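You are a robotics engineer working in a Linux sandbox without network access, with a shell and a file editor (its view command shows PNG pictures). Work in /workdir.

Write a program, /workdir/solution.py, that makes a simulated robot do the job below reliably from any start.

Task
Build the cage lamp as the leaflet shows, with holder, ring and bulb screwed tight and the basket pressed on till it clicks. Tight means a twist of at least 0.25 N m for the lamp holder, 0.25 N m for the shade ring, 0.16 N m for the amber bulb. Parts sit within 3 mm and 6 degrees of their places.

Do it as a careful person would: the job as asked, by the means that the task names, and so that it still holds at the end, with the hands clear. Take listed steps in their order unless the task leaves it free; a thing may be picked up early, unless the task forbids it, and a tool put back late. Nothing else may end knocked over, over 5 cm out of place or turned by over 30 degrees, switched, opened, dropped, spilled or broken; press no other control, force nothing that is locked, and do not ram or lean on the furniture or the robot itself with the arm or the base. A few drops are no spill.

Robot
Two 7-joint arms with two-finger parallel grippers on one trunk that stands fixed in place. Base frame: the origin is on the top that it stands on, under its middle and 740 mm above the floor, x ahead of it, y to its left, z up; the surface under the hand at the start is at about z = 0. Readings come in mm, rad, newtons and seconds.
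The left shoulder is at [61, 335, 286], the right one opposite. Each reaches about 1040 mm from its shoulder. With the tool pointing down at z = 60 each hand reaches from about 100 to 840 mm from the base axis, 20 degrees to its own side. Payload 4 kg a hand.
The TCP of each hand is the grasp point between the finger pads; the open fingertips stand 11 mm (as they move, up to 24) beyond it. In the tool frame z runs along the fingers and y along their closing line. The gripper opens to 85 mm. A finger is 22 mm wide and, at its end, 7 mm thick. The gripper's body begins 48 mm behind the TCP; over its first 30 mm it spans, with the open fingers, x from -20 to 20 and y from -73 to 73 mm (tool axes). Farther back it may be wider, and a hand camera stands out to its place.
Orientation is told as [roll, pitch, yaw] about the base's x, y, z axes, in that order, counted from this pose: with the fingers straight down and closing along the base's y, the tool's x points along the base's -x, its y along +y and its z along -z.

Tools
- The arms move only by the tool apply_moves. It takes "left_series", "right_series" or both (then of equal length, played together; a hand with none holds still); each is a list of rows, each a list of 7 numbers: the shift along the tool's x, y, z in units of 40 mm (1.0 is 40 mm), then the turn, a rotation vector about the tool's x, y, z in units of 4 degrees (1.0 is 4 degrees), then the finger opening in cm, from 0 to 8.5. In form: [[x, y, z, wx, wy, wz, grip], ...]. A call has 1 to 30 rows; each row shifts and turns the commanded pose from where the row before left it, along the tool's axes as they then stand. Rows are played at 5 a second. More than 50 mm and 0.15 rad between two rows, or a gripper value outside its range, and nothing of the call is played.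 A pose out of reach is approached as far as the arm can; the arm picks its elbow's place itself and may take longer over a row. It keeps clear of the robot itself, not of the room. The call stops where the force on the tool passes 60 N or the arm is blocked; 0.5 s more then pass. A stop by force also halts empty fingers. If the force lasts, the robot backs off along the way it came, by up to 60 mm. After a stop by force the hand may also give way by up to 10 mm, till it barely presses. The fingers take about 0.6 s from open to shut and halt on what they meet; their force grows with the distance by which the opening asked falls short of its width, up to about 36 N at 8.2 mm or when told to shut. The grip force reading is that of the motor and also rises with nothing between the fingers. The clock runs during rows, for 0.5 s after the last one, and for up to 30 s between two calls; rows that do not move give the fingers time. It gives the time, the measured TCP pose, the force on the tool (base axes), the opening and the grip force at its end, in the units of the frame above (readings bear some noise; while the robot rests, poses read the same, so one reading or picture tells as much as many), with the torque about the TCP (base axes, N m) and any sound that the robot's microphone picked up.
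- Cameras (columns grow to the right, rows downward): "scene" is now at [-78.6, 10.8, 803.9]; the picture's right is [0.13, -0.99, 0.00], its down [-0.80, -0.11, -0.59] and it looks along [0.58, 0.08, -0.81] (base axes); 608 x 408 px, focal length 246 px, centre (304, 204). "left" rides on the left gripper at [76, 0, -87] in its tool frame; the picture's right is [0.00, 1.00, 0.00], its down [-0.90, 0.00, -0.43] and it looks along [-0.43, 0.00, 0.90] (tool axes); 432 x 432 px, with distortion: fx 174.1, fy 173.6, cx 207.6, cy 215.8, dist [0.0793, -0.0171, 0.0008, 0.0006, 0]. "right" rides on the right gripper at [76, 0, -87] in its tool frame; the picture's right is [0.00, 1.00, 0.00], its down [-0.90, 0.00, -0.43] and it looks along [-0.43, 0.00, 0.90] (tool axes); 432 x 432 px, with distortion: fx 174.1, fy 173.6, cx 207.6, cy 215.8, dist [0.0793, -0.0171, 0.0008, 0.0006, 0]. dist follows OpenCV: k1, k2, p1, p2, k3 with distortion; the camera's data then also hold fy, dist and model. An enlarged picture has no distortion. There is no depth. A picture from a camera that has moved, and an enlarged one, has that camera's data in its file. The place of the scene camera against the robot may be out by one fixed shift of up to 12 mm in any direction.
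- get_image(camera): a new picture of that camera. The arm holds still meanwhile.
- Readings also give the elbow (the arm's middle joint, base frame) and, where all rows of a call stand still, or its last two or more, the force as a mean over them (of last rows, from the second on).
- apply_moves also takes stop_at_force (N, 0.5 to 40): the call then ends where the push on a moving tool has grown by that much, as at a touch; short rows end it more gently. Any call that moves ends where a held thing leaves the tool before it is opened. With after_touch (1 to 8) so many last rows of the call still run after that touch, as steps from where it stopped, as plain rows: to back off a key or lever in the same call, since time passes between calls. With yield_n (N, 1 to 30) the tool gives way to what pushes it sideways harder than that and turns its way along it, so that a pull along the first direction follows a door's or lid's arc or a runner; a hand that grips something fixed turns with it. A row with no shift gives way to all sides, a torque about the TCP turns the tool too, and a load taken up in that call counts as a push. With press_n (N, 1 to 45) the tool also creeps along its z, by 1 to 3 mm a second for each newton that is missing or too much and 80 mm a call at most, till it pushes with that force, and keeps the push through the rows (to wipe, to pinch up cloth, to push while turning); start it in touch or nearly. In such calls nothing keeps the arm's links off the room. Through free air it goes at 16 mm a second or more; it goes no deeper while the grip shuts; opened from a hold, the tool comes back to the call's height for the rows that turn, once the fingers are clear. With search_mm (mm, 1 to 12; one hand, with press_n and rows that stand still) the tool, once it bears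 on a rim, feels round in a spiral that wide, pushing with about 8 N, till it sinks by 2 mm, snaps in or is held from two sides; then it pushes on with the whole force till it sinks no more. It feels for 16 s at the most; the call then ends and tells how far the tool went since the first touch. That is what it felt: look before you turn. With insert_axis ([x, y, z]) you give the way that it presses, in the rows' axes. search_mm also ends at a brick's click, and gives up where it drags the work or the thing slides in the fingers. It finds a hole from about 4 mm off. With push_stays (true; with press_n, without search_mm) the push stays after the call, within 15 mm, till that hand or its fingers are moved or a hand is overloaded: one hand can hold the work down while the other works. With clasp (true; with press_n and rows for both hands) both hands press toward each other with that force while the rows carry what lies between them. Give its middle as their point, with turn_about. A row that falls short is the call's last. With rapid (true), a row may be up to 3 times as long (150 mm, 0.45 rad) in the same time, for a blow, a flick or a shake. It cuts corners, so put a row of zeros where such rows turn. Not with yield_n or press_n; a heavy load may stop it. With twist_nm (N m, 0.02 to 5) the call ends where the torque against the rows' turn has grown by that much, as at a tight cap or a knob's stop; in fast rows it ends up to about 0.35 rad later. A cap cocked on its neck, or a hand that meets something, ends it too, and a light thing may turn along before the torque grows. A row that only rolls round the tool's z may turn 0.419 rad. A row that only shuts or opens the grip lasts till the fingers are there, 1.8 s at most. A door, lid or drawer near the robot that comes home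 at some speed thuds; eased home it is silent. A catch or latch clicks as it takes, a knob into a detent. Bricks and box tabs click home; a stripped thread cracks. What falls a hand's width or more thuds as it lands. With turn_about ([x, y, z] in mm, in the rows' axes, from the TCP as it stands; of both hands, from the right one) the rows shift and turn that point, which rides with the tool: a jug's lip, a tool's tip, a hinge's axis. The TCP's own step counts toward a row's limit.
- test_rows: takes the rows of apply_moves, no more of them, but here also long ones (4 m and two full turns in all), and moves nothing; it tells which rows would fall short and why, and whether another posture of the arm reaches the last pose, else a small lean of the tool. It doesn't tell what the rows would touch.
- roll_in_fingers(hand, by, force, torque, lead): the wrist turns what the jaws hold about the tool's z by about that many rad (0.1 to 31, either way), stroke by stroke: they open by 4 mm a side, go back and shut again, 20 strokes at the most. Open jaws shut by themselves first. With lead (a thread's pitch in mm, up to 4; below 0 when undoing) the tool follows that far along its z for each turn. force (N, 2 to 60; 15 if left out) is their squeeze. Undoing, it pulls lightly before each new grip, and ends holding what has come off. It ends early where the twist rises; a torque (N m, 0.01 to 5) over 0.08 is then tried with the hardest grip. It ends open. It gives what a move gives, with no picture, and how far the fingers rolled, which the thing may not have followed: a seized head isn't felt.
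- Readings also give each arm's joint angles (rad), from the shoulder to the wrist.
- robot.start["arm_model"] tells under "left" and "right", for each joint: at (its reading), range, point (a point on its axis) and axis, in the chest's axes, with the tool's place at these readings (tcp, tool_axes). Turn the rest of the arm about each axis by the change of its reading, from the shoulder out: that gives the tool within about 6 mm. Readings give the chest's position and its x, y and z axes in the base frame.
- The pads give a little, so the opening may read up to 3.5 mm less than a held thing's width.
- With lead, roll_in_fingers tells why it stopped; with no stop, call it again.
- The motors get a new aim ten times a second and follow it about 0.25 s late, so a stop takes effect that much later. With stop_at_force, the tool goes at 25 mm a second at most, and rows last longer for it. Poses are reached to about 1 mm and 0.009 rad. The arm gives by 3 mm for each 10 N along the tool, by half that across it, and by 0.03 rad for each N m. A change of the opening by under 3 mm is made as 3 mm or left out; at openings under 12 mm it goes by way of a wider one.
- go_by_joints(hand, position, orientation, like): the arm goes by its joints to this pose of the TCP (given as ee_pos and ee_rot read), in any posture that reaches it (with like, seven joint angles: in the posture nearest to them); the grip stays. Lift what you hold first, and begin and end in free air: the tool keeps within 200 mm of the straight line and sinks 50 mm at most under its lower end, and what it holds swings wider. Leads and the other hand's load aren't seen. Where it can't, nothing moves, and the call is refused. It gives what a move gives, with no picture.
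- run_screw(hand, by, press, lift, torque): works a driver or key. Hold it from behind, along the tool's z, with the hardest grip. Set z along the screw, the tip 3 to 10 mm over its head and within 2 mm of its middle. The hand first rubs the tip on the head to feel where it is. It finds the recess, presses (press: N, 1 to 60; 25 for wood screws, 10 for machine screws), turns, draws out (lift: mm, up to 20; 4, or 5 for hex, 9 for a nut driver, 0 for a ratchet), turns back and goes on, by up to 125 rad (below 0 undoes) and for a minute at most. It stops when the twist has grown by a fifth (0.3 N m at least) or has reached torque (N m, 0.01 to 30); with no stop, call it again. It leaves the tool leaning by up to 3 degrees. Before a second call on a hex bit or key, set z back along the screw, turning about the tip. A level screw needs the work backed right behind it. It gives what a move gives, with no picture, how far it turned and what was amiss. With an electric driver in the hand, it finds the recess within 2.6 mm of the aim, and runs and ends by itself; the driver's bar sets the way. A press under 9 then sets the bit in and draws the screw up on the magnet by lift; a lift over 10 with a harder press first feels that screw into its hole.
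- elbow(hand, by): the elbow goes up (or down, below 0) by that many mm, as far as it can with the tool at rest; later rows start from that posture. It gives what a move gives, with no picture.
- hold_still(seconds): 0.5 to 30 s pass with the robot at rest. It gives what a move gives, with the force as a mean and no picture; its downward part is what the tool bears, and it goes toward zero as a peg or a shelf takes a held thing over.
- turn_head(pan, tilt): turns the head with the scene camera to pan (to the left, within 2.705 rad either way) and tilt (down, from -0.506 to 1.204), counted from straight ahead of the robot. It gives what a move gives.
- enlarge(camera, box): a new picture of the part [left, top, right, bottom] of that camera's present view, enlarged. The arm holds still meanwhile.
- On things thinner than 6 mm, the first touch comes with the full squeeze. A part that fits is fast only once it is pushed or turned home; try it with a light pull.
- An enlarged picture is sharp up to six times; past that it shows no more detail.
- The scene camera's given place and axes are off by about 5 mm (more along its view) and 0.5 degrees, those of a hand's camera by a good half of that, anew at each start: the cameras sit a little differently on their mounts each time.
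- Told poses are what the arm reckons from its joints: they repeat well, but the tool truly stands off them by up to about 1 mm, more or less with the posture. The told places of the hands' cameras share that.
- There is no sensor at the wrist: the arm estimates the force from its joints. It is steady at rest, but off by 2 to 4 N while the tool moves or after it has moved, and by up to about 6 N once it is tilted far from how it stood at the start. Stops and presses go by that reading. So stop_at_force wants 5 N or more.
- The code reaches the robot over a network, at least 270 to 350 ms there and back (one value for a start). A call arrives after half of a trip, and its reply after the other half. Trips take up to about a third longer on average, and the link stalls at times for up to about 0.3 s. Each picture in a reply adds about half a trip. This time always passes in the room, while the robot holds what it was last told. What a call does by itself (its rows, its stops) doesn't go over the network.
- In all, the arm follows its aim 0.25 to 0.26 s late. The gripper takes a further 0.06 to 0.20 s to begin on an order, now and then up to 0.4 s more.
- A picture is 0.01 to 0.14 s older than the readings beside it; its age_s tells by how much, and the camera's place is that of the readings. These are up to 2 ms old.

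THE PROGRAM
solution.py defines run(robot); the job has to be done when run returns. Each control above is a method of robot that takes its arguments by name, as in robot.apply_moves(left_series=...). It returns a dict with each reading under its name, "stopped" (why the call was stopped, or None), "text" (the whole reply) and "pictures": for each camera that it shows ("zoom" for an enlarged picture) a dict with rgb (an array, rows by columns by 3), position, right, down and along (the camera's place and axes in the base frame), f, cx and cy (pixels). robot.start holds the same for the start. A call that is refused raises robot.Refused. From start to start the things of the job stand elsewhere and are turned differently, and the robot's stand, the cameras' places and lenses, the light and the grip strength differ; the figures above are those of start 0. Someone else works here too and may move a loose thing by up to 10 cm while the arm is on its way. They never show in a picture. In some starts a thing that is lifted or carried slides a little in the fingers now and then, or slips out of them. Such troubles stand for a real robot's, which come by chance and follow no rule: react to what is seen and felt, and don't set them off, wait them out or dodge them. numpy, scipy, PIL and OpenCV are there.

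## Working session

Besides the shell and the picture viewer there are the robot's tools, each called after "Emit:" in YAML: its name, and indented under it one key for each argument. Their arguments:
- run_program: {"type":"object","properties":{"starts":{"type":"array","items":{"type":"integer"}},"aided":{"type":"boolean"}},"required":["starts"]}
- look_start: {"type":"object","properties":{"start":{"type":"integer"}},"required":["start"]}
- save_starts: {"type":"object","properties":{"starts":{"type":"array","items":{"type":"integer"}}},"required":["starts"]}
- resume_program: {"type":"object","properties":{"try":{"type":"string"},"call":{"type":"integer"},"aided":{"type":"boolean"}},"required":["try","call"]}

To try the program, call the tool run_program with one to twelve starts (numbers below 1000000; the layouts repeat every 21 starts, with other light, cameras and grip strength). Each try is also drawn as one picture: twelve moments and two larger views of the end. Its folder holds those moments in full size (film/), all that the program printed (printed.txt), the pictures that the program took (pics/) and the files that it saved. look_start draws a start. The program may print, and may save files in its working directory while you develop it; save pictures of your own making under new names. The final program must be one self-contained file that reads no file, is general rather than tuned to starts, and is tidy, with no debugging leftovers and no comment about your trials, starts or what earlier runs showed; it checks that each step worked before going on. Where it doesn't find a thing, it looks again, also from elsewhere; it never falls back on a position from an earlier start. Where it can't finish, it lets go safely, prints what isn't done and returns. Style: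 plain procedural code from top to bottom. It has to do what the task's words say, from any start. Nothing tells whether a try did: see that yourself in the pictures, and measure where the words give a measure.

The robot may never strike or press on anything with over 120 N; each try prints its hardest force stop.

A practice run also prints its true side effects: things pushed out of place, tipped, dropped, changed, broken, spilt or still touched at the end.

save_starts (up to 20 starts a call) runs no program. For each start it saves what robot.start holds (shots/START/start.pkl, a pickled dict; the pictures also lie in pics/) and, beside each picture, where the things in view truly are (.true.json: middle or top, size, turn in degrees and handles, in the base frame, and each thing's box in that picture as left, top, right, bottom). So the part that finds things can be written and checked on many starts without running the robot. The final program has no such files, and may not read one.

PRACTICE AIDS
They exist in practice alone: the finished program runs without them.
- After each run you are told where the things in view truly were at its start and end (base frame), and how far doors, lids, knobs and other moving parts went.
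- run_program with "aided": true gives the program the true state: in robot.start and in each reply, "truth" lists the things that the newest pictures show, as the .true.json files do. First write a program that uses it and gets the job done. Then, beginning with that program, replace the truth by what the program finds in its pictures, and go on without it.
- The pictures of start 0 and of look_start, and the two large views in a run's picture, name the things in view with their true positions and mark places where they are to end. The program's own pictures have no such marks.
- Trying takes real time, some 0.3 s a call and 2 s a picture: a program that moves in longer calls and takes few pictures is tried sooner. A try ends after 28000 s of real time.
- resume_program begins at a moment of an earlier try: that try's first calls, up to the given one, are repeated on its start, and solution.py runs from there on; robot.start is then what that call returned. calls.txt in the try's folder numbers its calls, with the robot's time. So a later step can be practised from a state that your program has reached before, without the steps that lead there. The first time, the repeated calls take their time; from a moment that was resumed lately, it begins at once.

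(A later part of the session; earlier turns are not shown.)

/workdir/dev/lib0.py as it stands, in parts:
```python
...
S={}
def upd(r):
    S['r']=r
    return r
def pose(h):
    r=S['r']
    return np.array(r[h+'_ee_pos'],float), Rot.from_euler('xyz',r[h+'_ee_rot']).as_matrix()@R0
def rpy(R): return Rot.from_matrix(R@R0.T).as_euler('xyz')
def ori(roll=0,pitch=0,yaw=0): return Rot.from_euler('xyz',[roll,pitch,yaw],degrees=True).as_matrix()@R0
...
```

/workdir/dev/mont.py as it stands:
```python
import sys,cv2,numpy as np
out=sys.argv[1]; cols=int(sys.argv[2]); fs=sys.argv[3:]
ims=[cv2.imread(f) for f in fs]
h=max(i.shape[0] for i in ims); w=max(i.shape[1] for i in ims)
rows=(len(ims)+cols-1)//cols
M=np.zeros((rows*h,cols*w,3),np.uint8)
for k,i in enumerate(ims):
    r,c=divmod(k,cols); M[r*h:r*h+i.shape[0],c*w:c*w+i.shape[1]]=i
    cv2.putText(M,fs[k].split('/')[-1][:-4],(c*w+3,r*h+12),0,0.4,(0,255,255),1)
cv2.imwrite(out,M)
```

View /tmp/m.png

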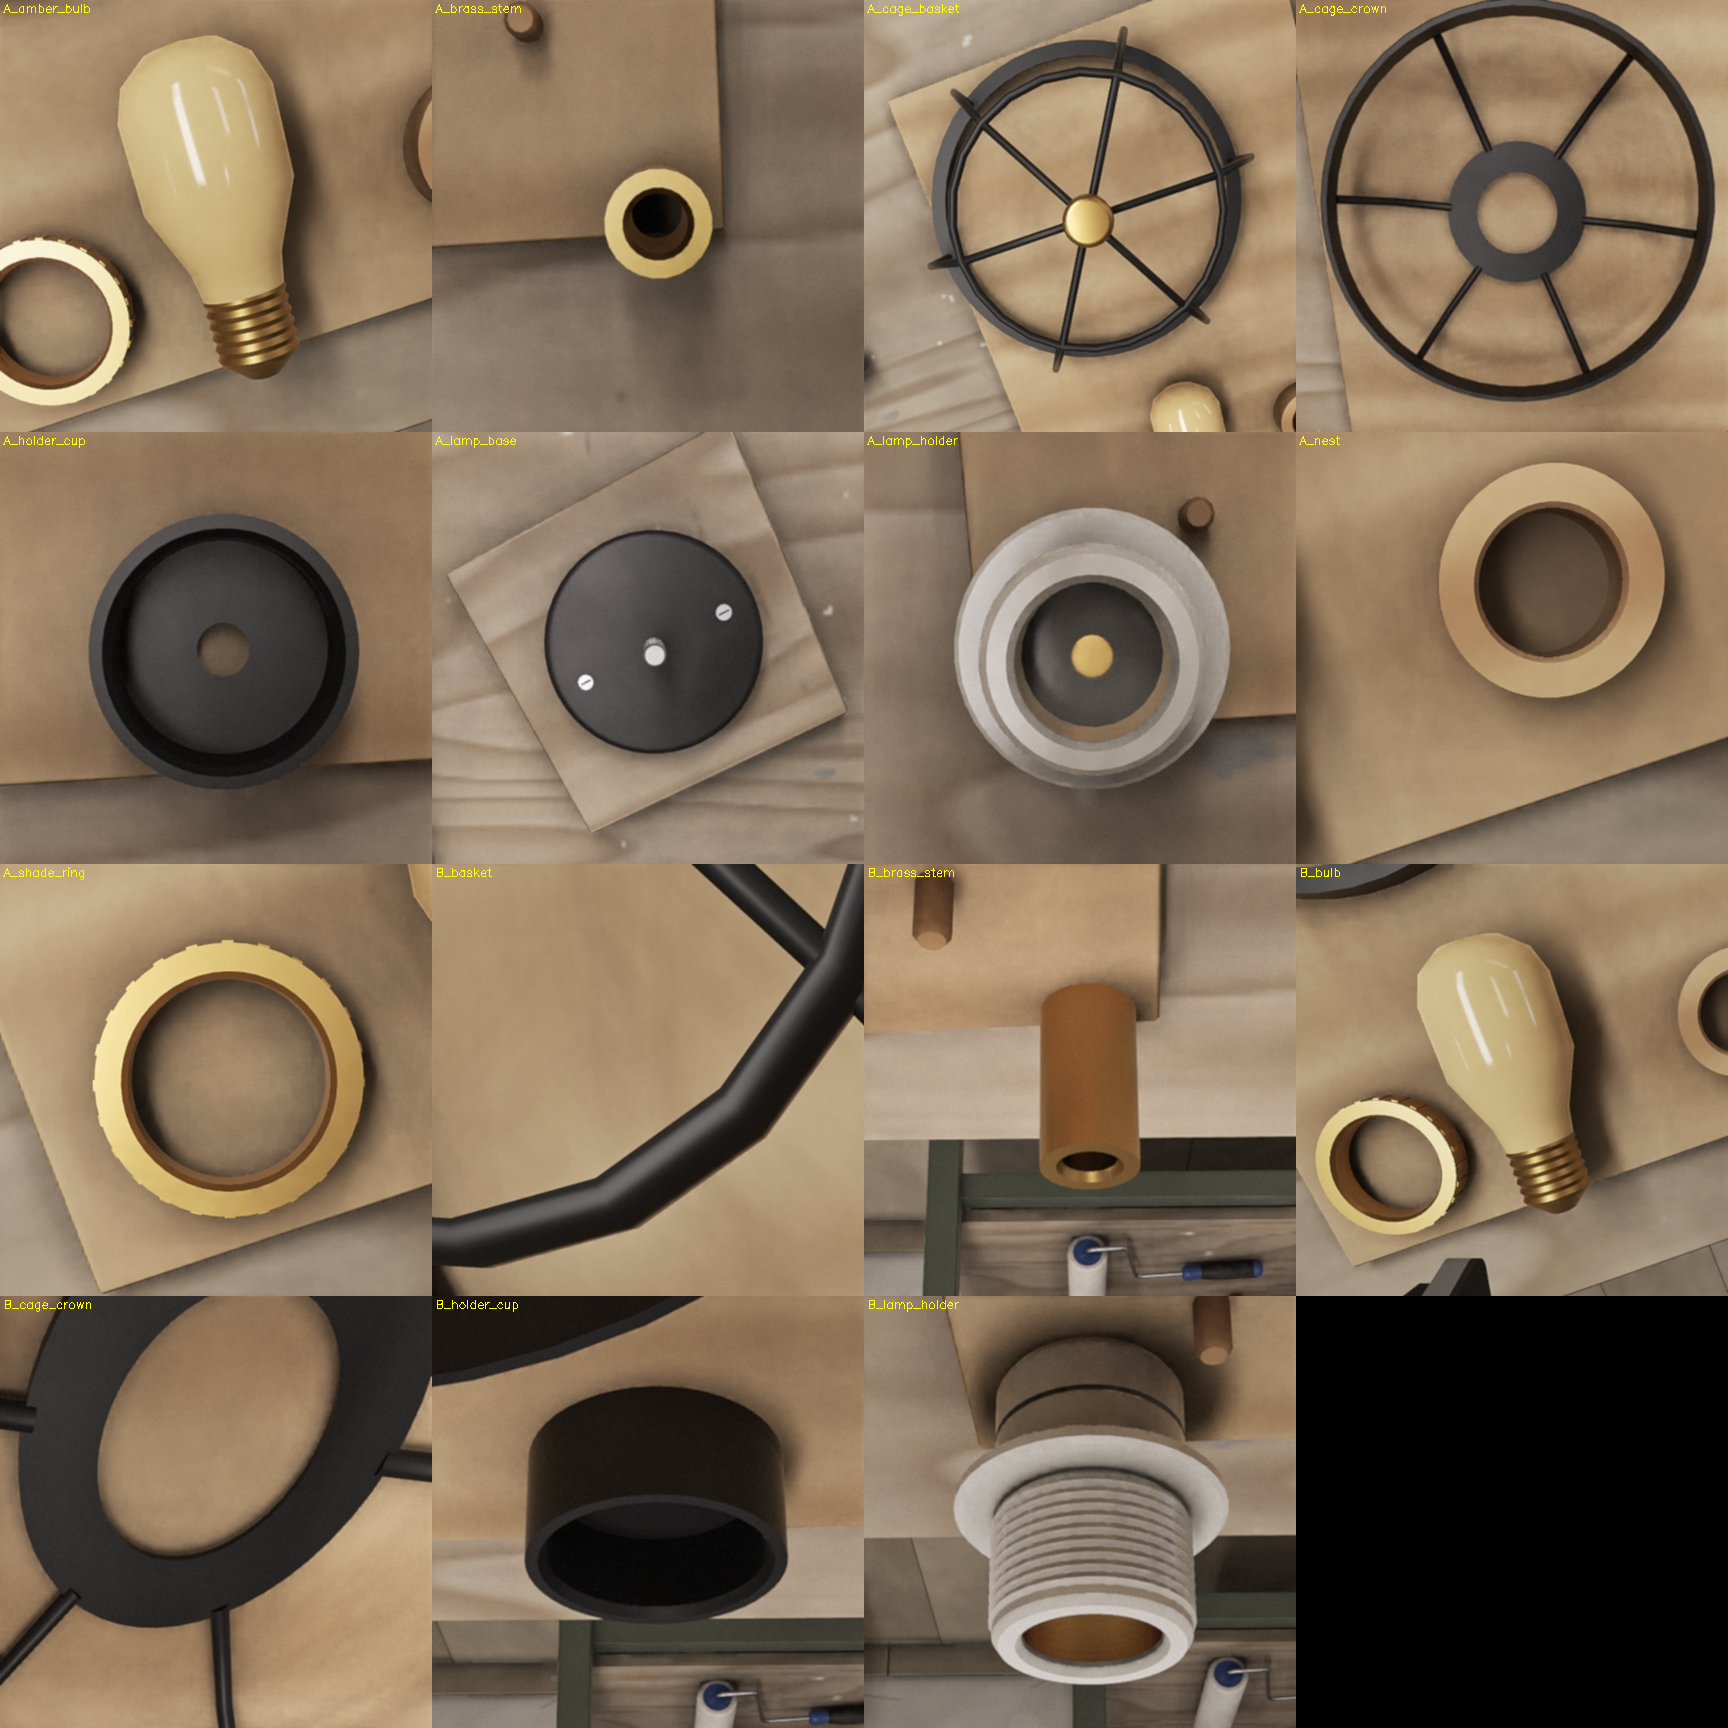

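```bash
cd /workdir; python3 -c "
import cv2,numpy as np,pickle
ims=[]
for s in range(21):
    p=pickle.load(open(f'shots/{s}/start.pkl','rb'))['pictures']['scene']
    im=p['rgb'][110:350,130:480,::-1].copy()
    im=cv2.resize(im,None,fx=1.2,fy=1.2,interpolation=cv2.INTER_CUBIC)
    cv2.putText(im,str(s),(3,18),0,0.7,(0,255,255),2); ims.append(im)
ims+= [ims[0]*0]*3
cv2.imwrite('/tmp/m.png',np.vstack([np.hstack(ims[i:i+4]) for i in range(0,24,4)]))
"; python3 -c "import torch" ; python3 -c "import numba"; which gcc g++; pip list 2>/dev/null | head -40
```

```text
Traceback (most recent call last):
  File "<string>", line 1, in <module>
    import torch
ModuleNotFoundError: No module named 'torch'
Traceback (most recent call last):
  File "<string>", line 1, in <module>
    import numba
ModuleNotFoundError: No module named 'numba'
which: no gcc in (/usr/local/sbin:/usr/local/bin:/usr/sbin:/usr/bin:/sbin:/bin)
which: no g++ in (/usr/local/sbin:/usr/local/bin:/usr/sbin:/usr/bin:/sbin:/bin)
```

View /tmp/m.png

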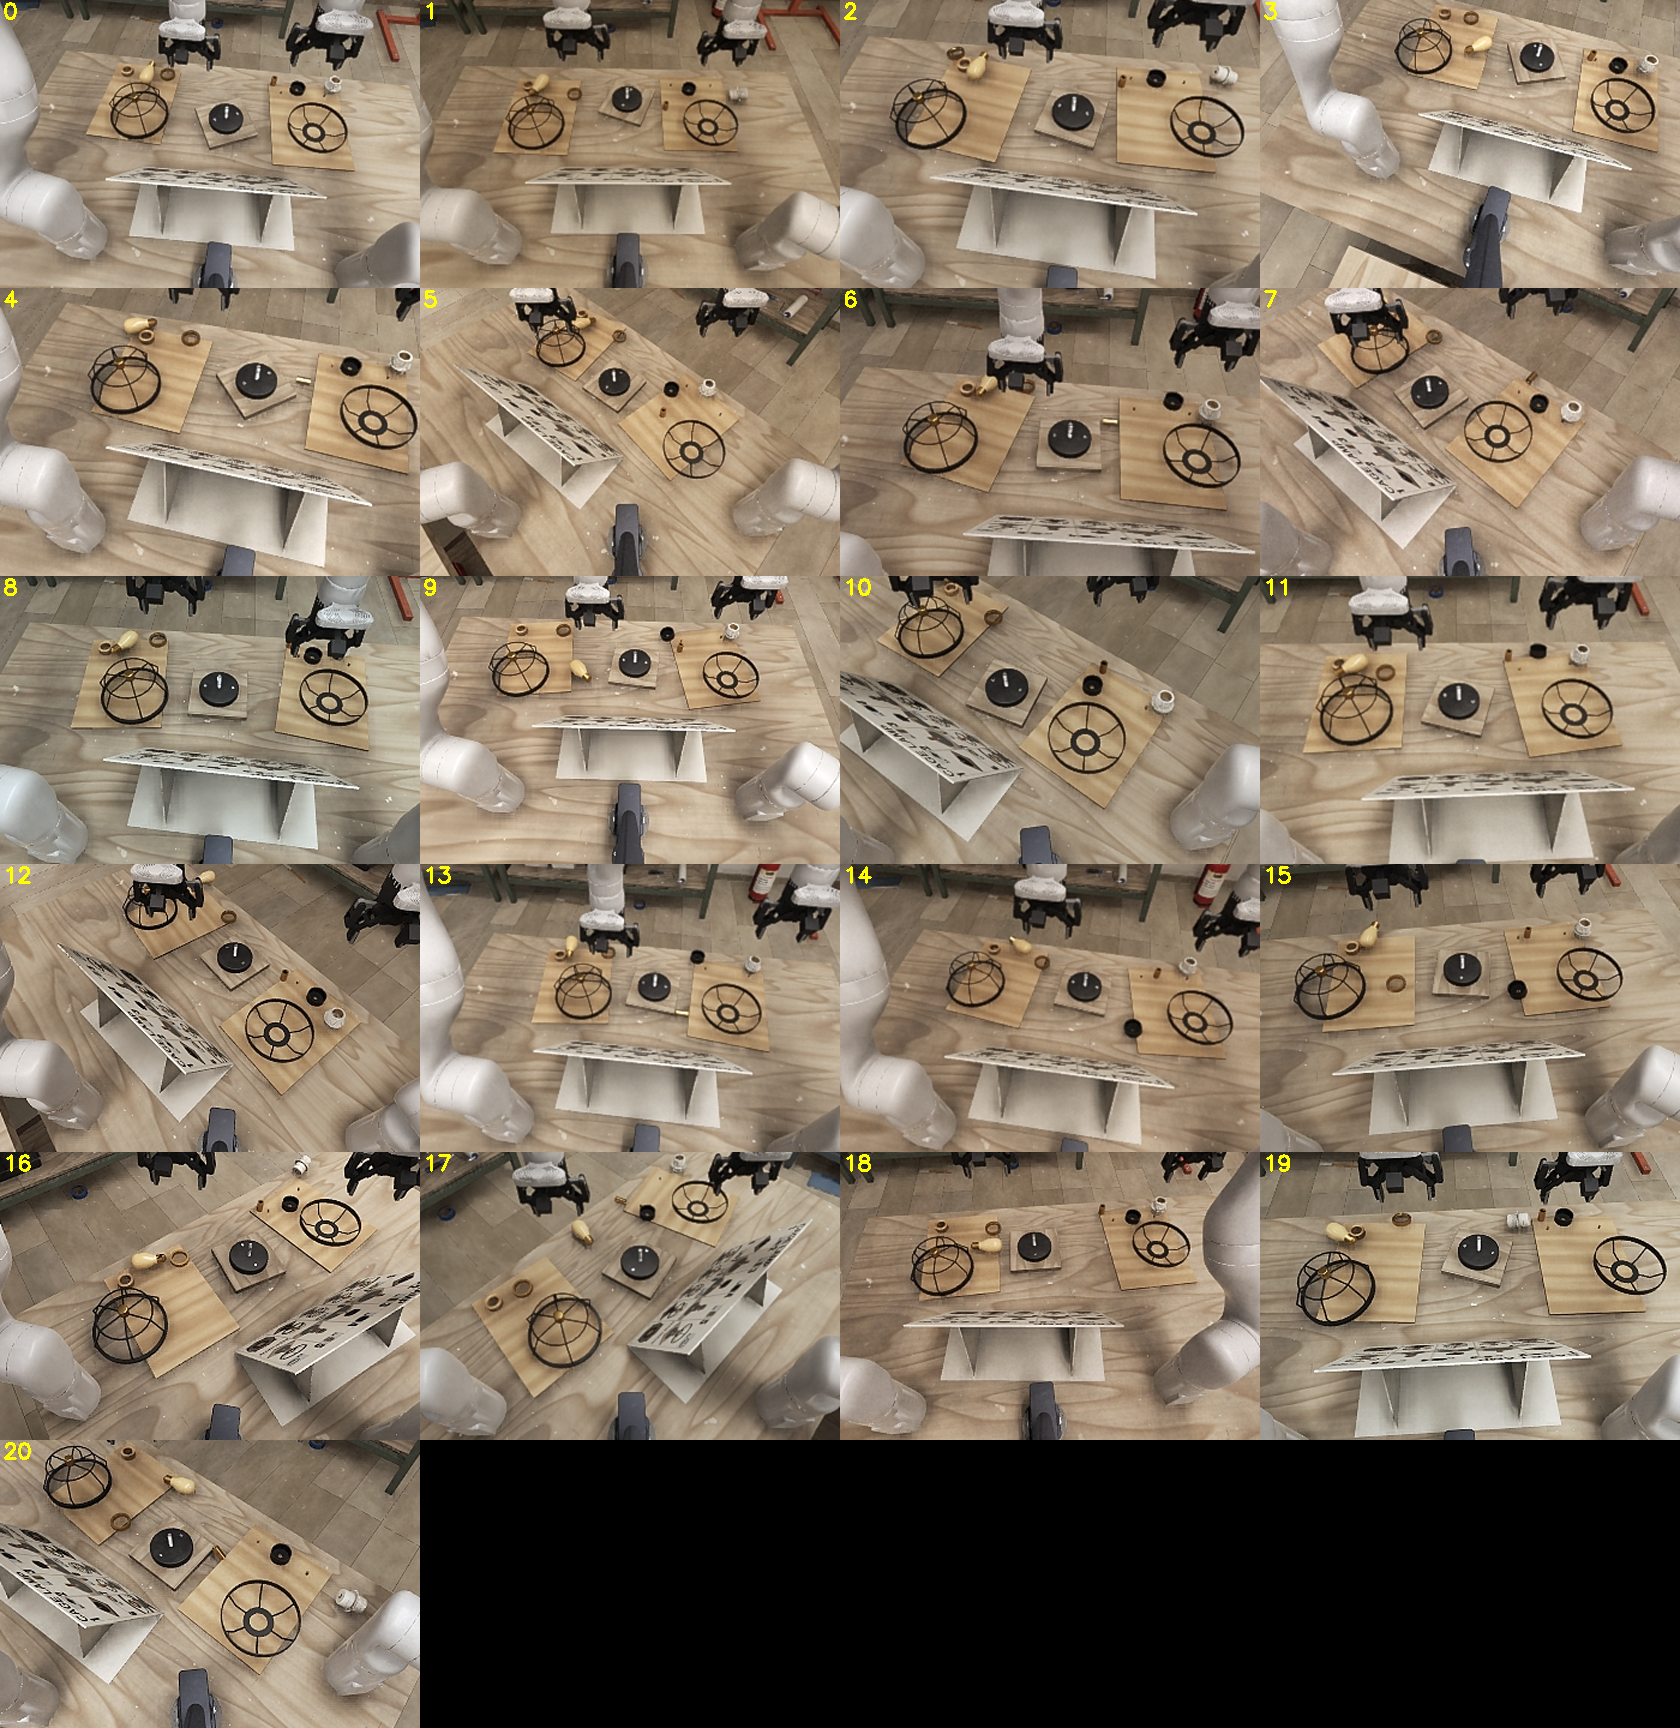

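```bash
cd /workdir && cat > dev/kin0.py <<'E'
def turns(axes, angles):
    return Rot.from_rotvec(axes*angles[...,None]).as_matrix()
def chain(arm,q):
    q=np.atleast_2d(q); n=len(q)
    R=np.tile(np.eye(3),(n,1,1)); t=np.tile(arm['chest'],(n,1))
    pts=np.zeros((n,7,3)); axs=np.zeros((n,7,3))
    for j in range(7):
        pts[:,j]=R@arm['point'][j]+t; axs[:,j]=R@arm['axis'][j]
        R=R@Rot.from_rotvec(np.outer(q[:,j]-arm['at'][j],arm['axis'][j])).as_matrix()
        t=pts[:,j]-R@arm['point'][j]
    return pts,axs,R@arm['tcp']+t,R@arm['tool_axes'].T
def load_arm(start,h):
    a={k:np.array(v,float) for k,v in start['arm_model'][h].items()}
    a['axis']/=np.linalg.norm(a['axis'],axis=1)[:,None]
    a['chest']=np.array(start['chest position'],float)
    return a
def ik(arm,P,Rt,q0,iters=40,centre=0.1):
    q=np.array(np.broadcast_to(q0,(len(P),7)),float)
    lo,hi=arm['range'].T
    for it in range(iters):
        pts,axs,p,R=chain(arm,q)
        e=np.hstack([(P-p)/300,Rot.from_matrix(Rt@R.transpose(0,2,1)).as_rotvec()])
        J=np.concatenate([np.cross(axs,p[:,None]-pts)/300,axs],2).transpose(0,2,1)
        Ji=J.transpose(0,2,1)@np.linalg.inv(J@J.transpose(0,2,1)+2e-3*np.eye(6))
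        n=np.linalg.norm(e,axis=1,keepdims=True)
        dq=(Ji@(e*np.minimum(1,0.5/np.maximum(n,1e-9)))[...,None])[...,0]
        q=np.clip(q+dq,lo+0.03,hi-0.03)
    pts,axs,p,R=chain(arm,q)
    return q,np.linalg.norm(P-p,axis=1)+300*Rot.from_matrix(Rt@R.transpose(0,2,1)).magnitude()
E
cat > dev/e1.py <<'E'
def show(r,h,arm,tag):
    q=np.array(r[h+'_joint angles']); _,_,p,R=chain(arm,q); P,Q=pose(h)
    print(tag,'t',r['t'],P,r[h+'_ee_rot'],'q',q,'fk err',np.round(p[0]-P,1),np.round(Rot.from_matrix(R[0]@Q.T).as_rotvec(),3),'F',r[h+'_wrist_force'],r[h+'_moment'],r['stopped'])
def run(robot):
    upd(robot.start); h='right'; arm=load_arm(robot.start,h)
    for P,R in (([600,-200,200],ori(0,0,-120)),([600,-100,150],ori(0,-40,20)),([450,-300,250],ori(30,0,90))):
        q,e=ik(arm,np.array([P],float),R[None],S['r'][h+'_joint angles'])
        print('ik',np.round(q,3),e)
        r=upd(robot.go_by_joints(hand=h,position=P,orientation=[float(v) for v in rpy(R)],like=[float(v) for v in q[0]])); show(r,h,arm,'gbj')
        r=upd(robot.hold_still(seconds=0.5)); show(r,h,arm,'hold')
    print(r['text'])
    for i in range(3):
        r=upd(robot.apply_moves(right_series=[[0,0,0,0,0,0,8.5]])); show(r,h,arm,'zero')
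    for i in range(5):
        r=upd(robot.apply_moves(right_series=[[0.3/40,0,0,0,0,0,8.5]])); show(r,h,arm,'0.3')
    for i in range(3):
        r=upd(robot.apply_moves(right_series=[[-0.5/40,0,0,0,0,0,8.5]])); show(r,h,arm,'-0.5')
    for i in range(3):
        r=upd(robot.apply_moves(right_series=[[0,0,.5,0,0,0,8.5]]*2)); show(r,h,arm,'z40')
        r=upd(robot.apply_moves(right_series=[[0,0,-.5,0,0,0,8.5]]*2)); show(r,h,arm,'z-40')
    r=robot.test_rows(right_series=[[0,0,.5,0,0,0,8.5]]*2); print(r)
    r=robot.test_rows(right_series=[[0,0,.5,0,0,0,8.5],[0,20,0,0,0,0,8.5]]); print(r)
    r=robot.test_rows(right_series=[[0,0,0,0,0,45,8.5],[0,0,0,0,0,45,8.5]]); print(r)
    for g in (6,3,0,8.5):
        r=upd(robot.apply_moves(right_series=[[0,0,0,0,0,0,g]])); print(r['t'],r['right_gripper_width'],r['right_gripper_force'])
        robot.get_image(camera='right')
E
cat dev/lib0.py dev/kin0.py dev/e1.py > solution.py
```

```text
(no output)
```

Emit:
run_program:
  starts: [0]

```text
start 0: the program ran to its end; ended at 50 s after 34 calls; force stops 0; side effects: none; picture: runs/008_start0/film.png
truly, at the start (base frame, mm): lamp base middle [460.0, 22.0, 45.0], turned -64.0 degrees; brass stem middle [647.0, -128.0, 27.0], turned 69.0 degrees; holder cup middle [630.0, -211.0, 21.0], turned 99.0 degrees; cage crown middle [461.0, -259.0, 30.0], turned 84.0 degrees; lamp holder middle [644.0, -328.0, 38.0], turned 93.0 degrees; shade ring middle [635.0, 251.0, 16.0], turned 116.0 degrees; amber bulb middle [622.0, 317.0, 32.0], turned -95.0 degrees; cage basket middle [450.0, 303.0, 61.0], turned -32.0 degrees; cage lamp leaflet middle [188.0, 27.0, 133.0], turned 93.0 degrees; lamp stem board middle [498.0, -242.0, 11.0], turned 93.0 degrees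; lamp bulb board middle [512.0, 330.0, 14.0], turned 89.0 degrees
truly, at the end (base frame, mm): lamp base middle [460.0, 22.0, 45.0], turned -64.0 degrees; brass stem middle [647.0, -128.0, 27.0], turned 69.0 degrees; holder cup middle [630.0, -211.0, 21.0], turned 99.0 degrees; cage crown middle [461.0, -259.0, 30.0], turned 84.0 degrees; lamp holder middle [644.0, -328.0, 38.0], turned 93.0 degrees; shade ring middle [635.0, 251.0, 16.0], turned 116.0 degrees; amber bulb middle [622.0, 317.0, 32.0], turned -95.0 degrees; cage basket middle [450.0, 303.0, 61.0], turned -32.0 degrees; lamp stem board middle [498.0, -242.0, 11.0], turned 93.0 degrees; cage lamp leaflet middle [188.0, 27.0, 133.0], turned 93.0 degrees; lamp bulb board middle [512.0, 330.0, 14.0], turned 89.0 degrees
00.8  250.1] [0.525, -0.003, 1.569] q [ 0.164  0.637  0.206  1.285  3.032 -1.758  1.613] fk err [-0.6  0.   0.2] [-0.     0.001 -0.001] F [2.0, -0.4, 0.2] [0.14, 0.5, -0.05] None
-0.5 t 33.9 [ 450.  -299.9  250.1] [0.525, -0.003, 1.569] q [ 0.166  0.637  0.206  1.285  3.032 -1.758  1.611] fk err [-0.5 -0.1  0.2] [-0.001  0.001 -0.001] F [1.9, -0.4, 0.1] [0.17, 0.44, -0.06] None
z40 t 35.1 [ 430.4 -300.1  215.6] [0.525, -0.003, 1.569] q [ 0.173  0.628  0.202  1.422  3.032 -1.63   1.616] fk err [0.1 0.1 0.1] [-0.001  0.001  0.   ] F [1.3, -0.3, -0.1] [0.18, 0.18, 0.05] None
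z-40 t 36.3 [ 450.  -299.7  249.8] [0.524, -0.002, 1.569] q [ 0.166  0.637  0.206  1.286  3.032 -1.754  1.611] fk err [ 0.2 -0.4 -0.2] [-0.001 -0.001 -0.001] F [-1.0, -3.0, -1.0] [0.54, 0.1, -0.26] None
z40 t 37.5 [ 429.8 -300.3  215.4] [0.527, -0.003, 1.569] q [ 0.173  0.628  0.202  1.424  3.032 -1.628  1.616] fk err [ 0.4  0.2 -0.2] [-0.001 -0.001 -0.   ] F [1.8, 1.6, 1.3] [0.06, 0.24, 0.11] None
z-40 t 38.8 [ 449.5 -300.3  250.6] [0.524, -0.002, 1.569] q [ 0.166  0.634  0.206  1.288  3.032 -1.754  1.611] fk err [ 0.1  0.2 -0.1] [-0.    -0.002 -0.001] F [0.4, -0.6, 0.5] [0.25, 0.19, -0.16] None
z40 t 39.9 [ 429.6 -300.   214.9] [0.527, -0.003, 1.569] q [ 0.173  0.628  0.202  1.426  3.032 -1.627  1.616] fk err [ 0.1 -0.2 -0.1] [-0.001 -0.    -0.   ] F [1.2, -0.2, 0.2] [0.19, 0.35, 0.07] None
z-40 t 41.1 [ 449.8 -300.5  249.8] [0.524, -0.002, 1.569] q [ 0.166  0.635  0.206  1.288  3.032 -1.754  1.613] fk err [-0.2  0.4  0.3] [ 0.001 -0.001  0.001] F [1.3, -1.3, -0.2] [0.32, 0.32, -0.06] None
{'stopped': None, 'text': 'every row is in reach', 'every row is in reach': '', 'pictures': {}}
{'stopped': None, 'text': "right hand would fall short: row 2 (row 2: the arm would meet the robot's body; short by 512.0 mm and 0.0 rad; another posture of the arm reaches the last pose)", 'right hand would fall short': "row 2 (row 2: the arm would meet the robot's body; short by 512.0 mm and 0.0 rad; another posture of the arm reaches the last pose)", 'pictures': {}}
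{'stopped': None, 'text': 'right hand would fall short: row 2 (row 2: joint 6, 7 at its end (1 is at the shoulder); short by 2.0 mm and 0.908 rad; another posture of the arm reaches the last pose)', 'right hand would fall short': 'row 2 (row 2: joint 6, 7 at its end (1 is at the shoulder); short by 2.0 mm and 0.908 rad; another posture of the arm reaches the last pose)', 'pictures': {}}
43.4 60.0 0.0
45.2 29.9 0.1
47.1 0.0 27.1
49.1 85.1 0.0
```

```bash
cd /workdir; cut -c1-600 runs/008_start0/printed.txt | head -32
```

```text
ik [[ 0.127  0.678 -0.2    1.247  0.133  1.229  0.719]] [2.32309015e-13]
gbj t 6.0 [ 600.3 -199.8  199.3] [0.0, 0.003, -2.091] q [ 0.134  0.677 -0.185  1.25   0.12   1.223  0.731] fk err [-0.1  0.2 -0.1] [0.001 0.    0.   ] F [0.2, 0.8, 0.5] [-0.14, 0.11, 0.05] None
hold t 7.3 [ 600.2 -199.9  199.6] [0.0, 0.003, -2.091] q [ 0.134  0.675 -0.185  1.251  0.12   1.223  0.731] fk err [-0.2  0.3  0.4] [ 0.001 -0.001  0.   ] F [0.2, 0.9, 0.2] [-0.15, 0.11, 0.02] None
ik [[ 0.154  0.571 -0.38   2.008  2.029  0.265  1.132]] [2.04249748e-13]
gbj t 13.7 [ 600.1 -100.1  149.6] [0.005, -0.702, 0.342] q [ 0.14   0.576 -0.401  2.011  2.039  0.279  1.122] fk err [-0.3 -0.   0. ] [-0.001  0.001  0.001] F [1.7, -1.6, -0.8] [0.33, 0.29, 0.16] None
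hold t 15.0 [ 600.2 -100.1  149.6] [0.005, -0.702, 0.342] q [ 0.14   0.576 -0.401  2.011  2.039  0.279  1.122] fk err [-0.4 -0.   0. ] [-0.001  0.001  0.001] F [1.7, -1.8, -0.8] [0.35, 0.28, 0.19] None
ik [[ 0.178  0.637  0.224  1.286  3.024 -1.756  1.619]] [1.4078972]
gbj t 21.8 [ 449.9 -300.2  250.4] [0.525, -0.003, 1.569] q [ 0.166  0.637  0.206  1.285  3.032 -1.758  1.611] fk err [-0.4  0.2 -0.1] [-0.001  0.001 -0.001] F [1.7, -0.1, 0.3] [0.09, 0.43, -0.03] None
hold t 23.1 [ 450.  -299.9  250.2] [0.525, -0.003, 1.569] q [ 0.166  0.637  0.206  1.285  3.032 -1.758  1.611] fk err [-0.5 -0.1  0.1] [-0.001  0.001 -0.001] F [1.6, 0.0, 0.5] [0.08, 0.4, -0.04] None
t: 23.1
left_ee_pos: [442.8, 123.1, 274.1]
left_ee_rot: [0.0, 0.0, -0.002]
left_wrist_force: [0.0, 0.0, 0.0]
left_mean force: [-0.04, 0.11, -0.01]
left_moment: [-0.02, 0.0, -0.01]
left_gripper_width: 85.1
left_gripper_force: 0.1
left_joint angles: [0.138, 0.379, -0.508, 1.548, 0.19, 1.264, 2.47]
left_elbow: [212.0, 315.0, 678.1]
right_ee_pos: [450.0, -299.9, 250.2]
right_ee_rot: [0.525, -0.003, 1.569]
right_wrist_force: [1.6, 0.0, 0.5]
right_mean force: [1.68, 0.0, 0.35]
right_moment: [0.08, 0.4, -0.04]
right_gripper_width: 85.1
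right_gripper_force: 0.0
right_joint angles: [0.166, 0.637, 0.206, 1.285, 3.032, -1.758, 1.611]
right_elbow: [309.2, -293.9, 623.0]
chest position: [-0.1, 0.1, 285.7]
chest axes: [[1.0, 0.0, 0.0], [0.0, 1.0, 0.0], [0.0, 0.0, 1.0]]
head pan, tilt: [0.133, 0.946]
zero t 24.1 [ 450.  -299.9  250.2] [0.525, -0.003, 1.569] q [ 0.166  0.637  0.206  1.285  3.032 -1.758  1.611] fk err [-0.5 -0.1  0.1] [-0.001  0.001 -0.001] F [1.5, 0.0, 0.2] [0.09, 0.43, -0.02] None
```

```bash
cd /workdir; cut -c1-200 runs/008_start0/printed.txt | sed -n 32,43p; python3 dev/mont.py /tmp/m.png 4 runs/008_start0/pics/0[1-9]*_right.png
```

```text
zero t 24.1 [ 450.  -299.9  250.2] [0.525, -0.003, 1.569] q [ 0.166  0.637  0.206  1.285  3.032 -1.758  1.611] fk err [-0.5 -0.1  0.1] [-0.001  0.001 -0.001] F [1.5, 0.0, 0.2] [0.09, 0.43, -0.02] None
zero t 25.1 [ 450.  -299.9  250.2] [0.525, -0.003, 1.569] q [ 0.166  0.637  0.206  1.285  3.032 -1.758  1.611] fk err [-0.5 -0.1  0.1] [-0.001  0.001 -0.001] F [1.8, -0.1, 0.4] [0.11, 0.41, -0.05] Non
zero t 26.0 [ 450.  -299.9  250.2] [0.525, -0.003, 1.569] q [ 0.166  0.637  0.206  1.285  3.032 -1.758  1.611] fk err [-0.5 -0.1  0.1] [-0.001  0.001 -0.001] F [1.4, 0.1, 0.3] [0.07, 0.39, -0.01] None
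0.3 t 27.0 [ 450.  -299.9  250.2] [0.525, -0.003, 1.569] q [ 0.166  0.637  0.206  1.285  3.032 -1.758  1.611] fk err [-0.5 -0.1  0.1] [-0.001  0.001 -0.001] F [1.7, 0.0, 0.4] [0.09, 0.44, -0.02] None
0.3 t 28.0 [ 450.2 -300.9  250.1] [0.525, -0.003, 1.569] q [ 0.164  0.637  0.206  1.285  3.032 -1.758  1.613] fk err [-0.6  0.1  0.2] [-0.     0.001 -0.001] F [1.9, -0.5, 0.0] [0.18, 0.49, -0.05] None
0.3 t 29.0 [ 450.2 -300.8  250.1] [0.525, -0.003, 1.569] q [ 0.164  0.639  0.206  1.285  3.032 -1.758  1.613] fk err [-0.7  0.  -0.5] [-0.001  0.003 -0.001] F [2.2, -0.1, 0.3] [0.09, 0.5, -0.04] None
0.3 t 30.0 [ 450.2 -300.8  250.1] [0.525, -0.003, 1.569] q [ 0.164  0.639  0.206  1.285  3.032 -1.758  1.613] fk err [-0.7  0.  -0.5] [-0.001  0.003 -0.001] F [1.9, 0.0, 0.1] [0.1, 0.47, -0.01] None
0.3 t 31.0 [ 450.2 -300.8  250.1] [0.525, -0.003, 1.569] q [ 0.164  0.639  0.206  1.285  3.032 -1.758  1.613] fk err [-0.7  0.  -0.5] [-0.001  0.003 -0.001] F [2.3, -0.4, 0.3] [0.14, 0.51, -0.06] None
-0.5 t 31.9 [ 450.2 -300.8  250.1] [0.525, -0.003, 1.569] q [ 0.164  0.637  0.206  1.285  3.032 -1.758  1.613] fk err [-0.6  0.   0.2] [-0.     0.001 -0.001] F [2.1, -0.3, 0.0] [0.13, 0.51, -0.05] Non
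-0.5 t 32.9 [ 450.2 -300.8  250.1] [0.525, -0.003, 1.569] q [ 0.164  0.637  0.206  1.285  3.032 -1.758  1.613] fk err [-0.6  0.   0.2] [-0.     0.001 -0.001] F [2.0, -0.4, 0.2] [0.14, 0.5, -0.05] None
-0.5 t 33.9 [ 450.  -299.9  250.1] [0.525, -0.003, 1.569] q [ 0.166  0.637  0.206  1.285  3.032 -1.758  1.611] fk err [-0.5 -0.1  0.2] [-0.001  0.001 -0.001] F [1.9, -0.4, 0.1] [0.17, 0.44, -0.06] Non
z40 t 35.1 [ 430.4 -300.1  215.6] [0.525, -0.003, 1.569] q [ 0.173  0.628  0.202  1.422  3.032 -1.63   1.616] fk err [0.1 0.1 0.1] [-0.001  0.001  0.   ] F [1.3, -0.3, -0.1] [0.18, 0.18, 0.05] None
```

View /tmp/m.png

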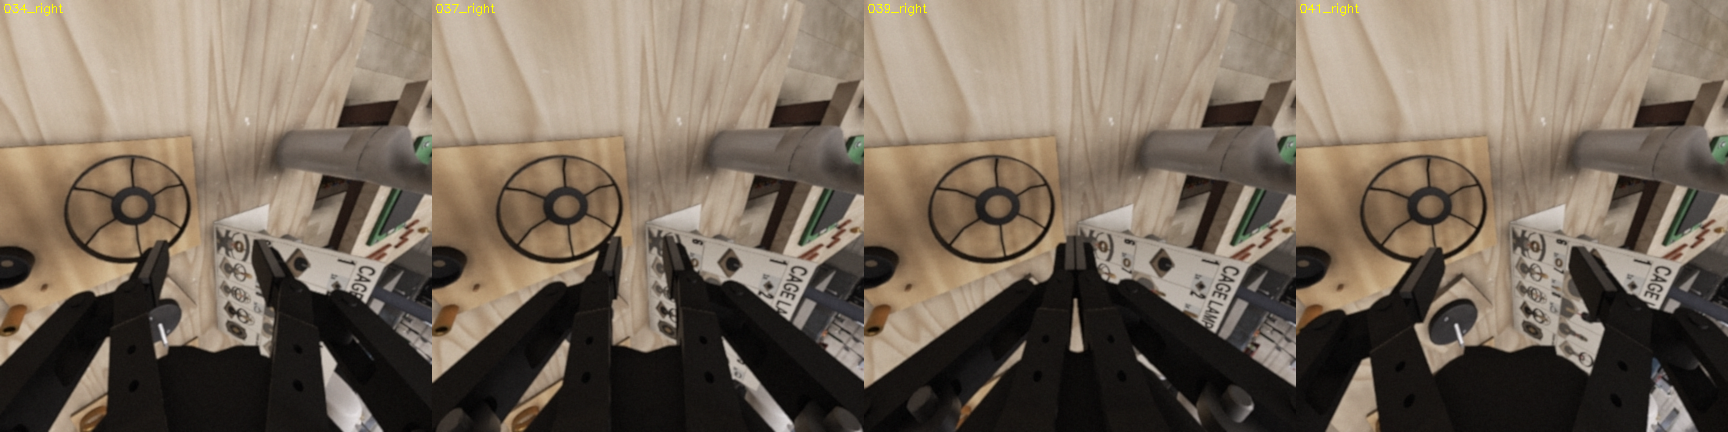

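```bash
mkdir -p /workdir/src && cd /workdir && cat > dev/core1.py <<'E'
import pickle, time
import cv2
import numpy as np
from scipy.spatial.transform import Rotation as Rot

HANDS = ("left", "right")
UP = np.array([0.0, 0.0, 1.0])
DOWN_TOOL = np.diag([-1.0, 1.0, -1.0])
CAMERA_AT = np.array([76.0, 0.0, -87.0])
W = {}

def unit(v):
    v = np.asarray(v, float)
    return v / np.maximum(np.linalg.norm(v, axis=-1, keepdims=True), 1e-9)
def turn(v):
    return Rot.from_rotvec(v).as_matrix()
def ori(roll=0,pitch=0,yaw=0): return Rot.from_euler('xyz',[roll,pitch,yaw],degrees=True).as_matrix()@DOWN_TOOL
def call(name, **args):
    reply = getattr(W["robot"], name)(**args)
    if "left_ee_pos" in reply:
        W["now"] = reply
    if 'truth' in reply: W['truth']={**W.get('truth',{}),**{t['name']:t for t in reply['truth']}}
    return reply
def tool(hand):
    now = W["now"]
    return np.array(now[hand + "_ee_pos"], float), Rot.from_euler("xyz", now[hand + "_ee_rot"]).as_matrix() @ DOWN_TOOL
def joints(hand):
    return np.array(W["now"][hand + "_joint angles"], float)
def chain(hand, q):
    arm = W["arm"][hand]
    q = np.atleast_2d(q)
    R, t = np.tile(np.eye(3), (len(q), 1, 1)), np.tile(arm["chest"], (len(q), 1))
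    points, axes = np.zeros((len(q), 7, 3)), np.zeros((len(q), 7, 3))
    for j in range(7):
        points[:, j], axes[:, j] = R @ arm["point"][j] + t, R @ arm["axis"][j]
        R = R @ turn(np.outer(q[:, j] - arm["at"][j], arm["axis"][j]))
        t = points[:, j] - R @ arm["point"][j]
    return points, axes, R @ arm["tcp"] + t, R @ arm["tool_axes"].T
def ik(hand,P,Rt,q0,iters=40):
    arm=W['arm'][hand]
    q=np.array(np.broadcast_to(q0,(len(P),7)),float)
    lo,hi=arm['range'].T
    for it in range(iters):
        pts,axs,p,R=chain(hand,q)
        e=np.hstack([(P-p)/300,Rot.from_matrix(Rt@R.transpose(0,2,1)).as_rotvec()])
        J=np.concatenate([np.cross(axs,p[:,None]-pts)/300,axs],2).transpose(0,2,1)
        Ji=J.transpose(0,2,1)@np.linalg.inv(J@J.transpose(0,2,1)+2e-3*np.eye(6))
        n=np.linalg.norm(e,axis=1,keepdims=True)
        q=np.clip(q+(Ji@(e*np.minimum(1,0.5/np.maximum(n,1e-9)))[...,None])[...,0],lo+0.05,hi-0.05)
    pts,axs,p,R=chain(hand,q)
    return q,np.linalg.norm(P-p,axis=1)+300*Rot.from_matrix(Rt@R.transpose(0,2,1)).magnitude()
def setup(robot):
    W.update(robot=robot,now=robot.start,arm={},aim={},grip={h:85. for h in HANDS},t0=time.time())
    W['truth']={t['name']:t for t in robot.start.get('truth',[])}
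    for h in HANDS:
        a={k:np.array(v,float) for k,v in robot.start['arm_model'][h].items()}
        a['axis']=unit(a['axis']); a['chest']=np.array(robot.start['chest position'],float)
        W['arm'][h]=a; W['aim'][h]=tool(h)
        W['grip'][h]=85. if robot.start[h+'_gripper_force']<3 else 0.
def gbj(h,P,R):
    P=np.array(P,float)
    s=1 if h=='left' else -1
    seeds=np.array([[0,0.6,-0.3,1.4,0,1.2,a] for a in (-2,0,2)]+[joints(h)])
    q,e=ik(h,np.tile(P,(4,1)),np.tile(R,(4,1,1)),seeds)
    k=np.argmin(e+np.abs(q-joints(h)).max(1)*0.1+(q[:,5]<0)*.5)
    if e[k]>2: print('no ik',P,e); return None
    try: r=call('go_by_joints',hand=h,position=P.tolist(),orientation=Rot.from_matrix(R@DOWN_TOOL).as_euler('xyz').tolist(),like=q[k].tolist())
    except W['robot'].Refused as x: print('refused',x); return None
    W['aim'][h]=(P,R)
    return r
def aim(h):
    p,R=tool(h); a,A=W['aim'][h]
    return (a,A) if np.linalg.norm(a-p)<1.8 and Rot.from_matrix(A@R.T).magnitude()<0.015 else (p,R)
def line(h,P,R=None,step=40,**kw):
    p0,Ra=aim(h); P=np.array(P,float)
    if R is None:R=Ra
    rv=Rot.from_matrix(Ra.T@R).as_rotvec()
    n=max(1,int(np.ceil(max(np.linalg.norm(P-p0)/step,np.linalg.norm(rv)/0.12))))
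    rows=[[*((Ra@turn(rv*i/n)).T@(P-p0)/n/40),*(np.degrees(rv/n)/4),W['grip'][h]/10] for i in range(n)]
    rows=np.array(rows).tolist()
    for i in range(0,n,30):
        r=call('apply_moves',**{h+'_series':rows[i:i+30]},**kw)
        if r['stopped']: break
    W['aim'][h]=(P,R)
    return r
def grip(h,w):
    W['grip'][h]=w
    return call('apply_moves',**{h+'_series':[[0,0,0,0,0,0,w/10]]})
BASIC=('stopped','text','t','pictures','truth','chest position','chest axes','head pan, tilt')
def say(tag,h,r):
    ex={k:v for k,v in r.items() if k not in BASIC and not k.startswith(('left_','right_')) and 'joints allow' not in k}
    print(tag,'t',r['t'],r[h+'_ee_pos'],r[h+'_ee_rot'],'F',r[h+'_wrist_force'],'M',r[h+'_moment'],'w',r[h+'_gripper_width'],r[h+'_gripper_force'],r['stopped'] or '',ex or '')
def shot(h,P,half,name=None):
    p,R=tool(h)
    C=R@np.array([[0,1,0],[-.9026,0,-.4305],[-.4305,0,.9026]]).T
    v=C.T@(np.array(P,float)-p-R@CAMERA_AT)
    c=W['robot'].start['pictures'][h] if h in W['robot'].start['pictures'] else dict(f=174.1,cx=207.6,cy=215.8)
    x=v[:2]/v[2]; r2=x@x; u=x*(1+0.0793*r2-0.0171*r2*r2)*c['f']+[c['cx'],c['cy']]
    s=min(215,max(36,half*c['f']/v[2]*(1+r2)**.5)); u=np.clip(u,s,432-s)
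    z=call('enlarge',camera=h,box=[int(u[0]-s),int(u[1]-s),int(u[0]-s)+int(2*s),int(u[1]-s)+int(2*s)])['pictures']['zoom']
    z['camera']=h; z['tool']=(p,R); z['truth']=dict(W['truth']); z['width']=W['now'][h+'_gripper_width']
    if name:
        cv2.imwrite(name+'.png',z['rgb'][:,:,::-1]); pickle.dump(z,open(name+'.pkl','wb'))
    return z
def view_pose(P,az,zen,dist,below=13):
    """camera on a sphere about P; the thing lies `below` degrees from the tool's z"""
    R=ori(0,below-zen,az)
    a=np.radians(below)
    cam=np.array(P)-R@np.array([-np.sin(a),0,np.cos(a)])*dist
    return cam-R@CAMERA_AT,R
E
cat > dev/e1.py <<'E'
def run(robot):
    setup(robot)
    T={k:np.array(t['centre']) for k,t in W['truth'].items()}
    def views(h,n,half,d,lst):
        for az,zen in lst:
            p,R=view_pose(T[n],az,zen,d,25)
            if p[2]<135:
                print('low',n,az,zen,p); continue
            if gbj(h,p,R): shot(h,T[n],half,'%s_%d_%d'%(n.split()[-1],az,zen))
            print(n,az,zen,time.time()-W['t0'],W['now']['t'])
    gbj('left',[450,420,330],ori(0,0,-20))
    views('right','lamp base',100,300,[(0,5),(90,35),(-90,35),(-170,20),(90,60)])
    views('right','cage crown',105,300,[(90,60),(-90,45),(0,5),(-170,20)])
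    for n in ('lamp holder','holder cup','brass stem'):
        views('right',n,42,240,[(0,3),(0,50),(90,55),(-90,40)])
    gbj('right',[450,-420,330],ori(0,0,20))
    views('left','lamp base',100,300,[(0,5),(90,35),(-90,35),(-170,20),(-90,60)])
    views('left','cage basket',115,320,[(-90,65),(-30,55),(0,5),(90,30)])
    views('left','shade ring',40,240,[(0,3),(-90,50),(90,35)])
    views('left','amber bulb',60,240,[(0,3),(-90,50),(90,35)])
    gbj('left',[500,100,300],ori(0,0,-90))
    gbj('right',[500,-220,300],ori(0,-60,90))
    shot('right',[500,130,390],150,'hand1')
    gbj('left',[500,100,300],ori(0,0,0))
    shot('right',[470,100,390],150,'hand2')
E
cat dev/core1.py dev/e1.py > solution.py
```

```text
(no output)
```

Emit:
run_program:
  starts: [0]
  aided: true

```text
start 0: the program ran to its end; ended at 201 s after 59 calls; force stops 0; side effects: none; picture: runs/009_start0/film.png
truly, at the start (base frame, mm): lamp base middle [460.0, 22.0, 45.0], turned -64.0 degrees; brass stem middle [647.0, -128.0, 27.0], turned 69.0 degrees; holder cup middle [630.0, -211.0, 21.0], turned 99.0 degrees; cage crown middle [461.0, -259.0, 30.0], turned 84.0 degrees; lamp holder middle [644.0, -328.0, 38.0], turned 93.0 degrees; shade ring middle [635.0, 251.0, 16.0], turned 116.0 degrees; amber bulb middle [622.0, 317.0, 32.0], turned -95.0 degrees; cage basket middle [450.0, 303.0, 61.0], turned -32.0 degrees; cage lamp leaflet middle [188.0, 27.0, 133.0], turned 93.0 degrees; lamp stem board middle [498.0, -242.0, 11.0], turned 93.0 degrees; lamp bulb board middle [512.0, 330.0, 14.0], turned 89.0 degrees
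truly, at the end (base frame, mm): lamp base middle [460.0, 22.0, 45.0], turned -64.0 degrees; brass stem middle [647.0, -128.0, 27.0], turned 69.0 degrees; holder cup middle [630.0, -211.0, 21.0], turned 99.0 degrees; cage crown middle [461.0, -259.0, 30.0], turned 84.0 degrees; lamp holder middle [644.0, -328.0, 38.0], turned 93.0 degrees; shade ring middle [635.0, 251.0, 16.0], turned 116.0 degrees; amber bulb middle [622.0, 317.0, 32.0], turned -95.0 degrees; cage basket middle [450.0, 303.0, 61.0], turned -32.0 degrees; lamp stem board middle [498.0, -242.0, 11.0], turned 93.0 degrees; lamp bulb board middle [512.0, 330.0, 14.0], turned 89.0 degrees; cage lamp leaflet middle [188.0, 27.0, 133.0], turned 93.0 degrees
lamp base 0 5 6.287948131561279 6.6
lamp base 90 35 15.146999597549438 20.3
lamp base -90 35 21.180572748184204 28.7
lamp base -170 20 25.10449767112732 32.9
lamp base 90 60 29.780718088150024 36.5
cage crown 90 60 32.539772510528564 39.2
cage crown -90 45 37.316210985183716 44.4
cage crown 0 5 42.75644278526306 51.2
cage crown -170 20 49.7553448677063 59.6
no ik [ 669.31456982 -328.          168.53599189] [102.799688    95.19905286  98.82313571  99.40509257]
lamp holder 0 3 49.76543736457825 59.6
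lamp holder 0 50 56.6427218914032 67.1
lamp holder 90 55 64.74619436264038 77.8
lamp holder -90 40 71.61284112930298 85.2
no ik [ 655.31456982 -211.          151.53599189] [136.82466642  67.4039091   64.73547723  67.31769518]
holder cup 0 3 71.62300062179565 85.2
low holder cup 0 50 [ 551.79651424 -211.          128.53923674]
low holder cup 90 55 [ 630.         -298.27855994  121.3141346 ]
holder cup -90 40 74.04530692100525 87.3
no ik [ 672.31456982 -128.          157.53599189] [206.59042745 217.28902133 227.17657711 223.03718545]
brass stem 0 3 74.05517625808716 87.3
low brass stem 0 50 [ 568.79651424 -128.          134.53923674]
low brass stem 90 55 [ 647.         -215.27855994  127.3141346 ]
brass stem -90 40 76.68109679222107 89.8
lamp base 0 5 86.41633915901184 101.4
lamp base 90 35 90.75580883026123 107.1
lamp base -90 35 97.31976914405823 115.8
lamp base -170 20 100.3042061328888 119.3
lamp base -90 60 103.64933323860168 123.0
cage basket -90 65 106.06258201599121 126.2
cage basket -30 55 108.89991497993469 130.1
cage basket 0 5 112.06485533714294 135.5
cage basket 90 30 118.8722631931305 147.2
no ik [660.31456982 251.         146.53599189] [116.28698238  66.15348346  64.96923975  66.24280678]
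shade ring 0 3 118.88354349136353 147.2
low shade ring -90 50 [635.         329.20348576 123.53923674]
shade ring 90 35 121.08739066123962 150.0
no ik [647.31456982 317.         162.53599189] [14.06786882  9.16760025  4.72283786  9.44886082]
amber bulb 0 3 121.09822821617126 150.0
amber bulb -90 50 125.59616351127625 157.3
amber bulb 90 35 130.559317111969 164.8
```

```bash
cd /workdir; cd runs/009_start0; grep -E "low|no ik|refused" printed.txt; python3 ../../dev/mont.py /tmp/m.png 4 base_90_60.png crown_90_60.png basket_-90_65.png basket_-30_55.png holder_90_55.png bulb_0_3.png hand1.png hand2.png
```

```text
no ik [ 669.31456982 -328.          168.53599189] [102.799688    95.19905286  98.82313571  99.40509257]
no ik [ 655.31456982 -211.          151.53599189] [136.82466642  67.4039091   64.73547723  67.31769518]
low holder cup 0 50 [ 551.79651424 -211.          128.53923674]
low holder cup 90 55 [ 630.         -298.27855994  121.3141346 ]
no ik [ 672.31456982 -128.          157.53599189] [206.59042745 217.28902133 227.17657711 223.03718545]
low brass stem 0 50 [ 568.79651424 -128.          134.53923674]
low brass stem 90 55 [ 647.         -215.27855994  127.3141346 ]
no ik [660.31456982 251.         146.53599189] [116.28698238  66.15348346  64.96923975  66.24280678]
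low shade ring -90 50 [635.         329.20348576 123.53923674]
no ik [647.31456982 317.         162.53599189] [14.06786882  9.16760025  4.72283786  9.44886082][ WARN:0@0.028] global loadsave.cpp:275 findDecoder imread_('bulb_0_3.png'): can't open/read file: check file path/integrity
Traceback (most recent call last):
  File "/workdir/runs/009_start0/../../dev/mont.py", line 4, in <module>
    h=max(i.shape[0] for i in ims); w=max(i.shape[1] for i in ims)
  File "/workdir/runs/009_start0/../../dev/mont.py", line 4, in <genexpr>
    h=max(i.shape[0] for i in ims); w=max(i.shape[1] for i in ims)
          ^^^^^^^
AttributeError: 'NoneType' object has no attribute 'shape'
```

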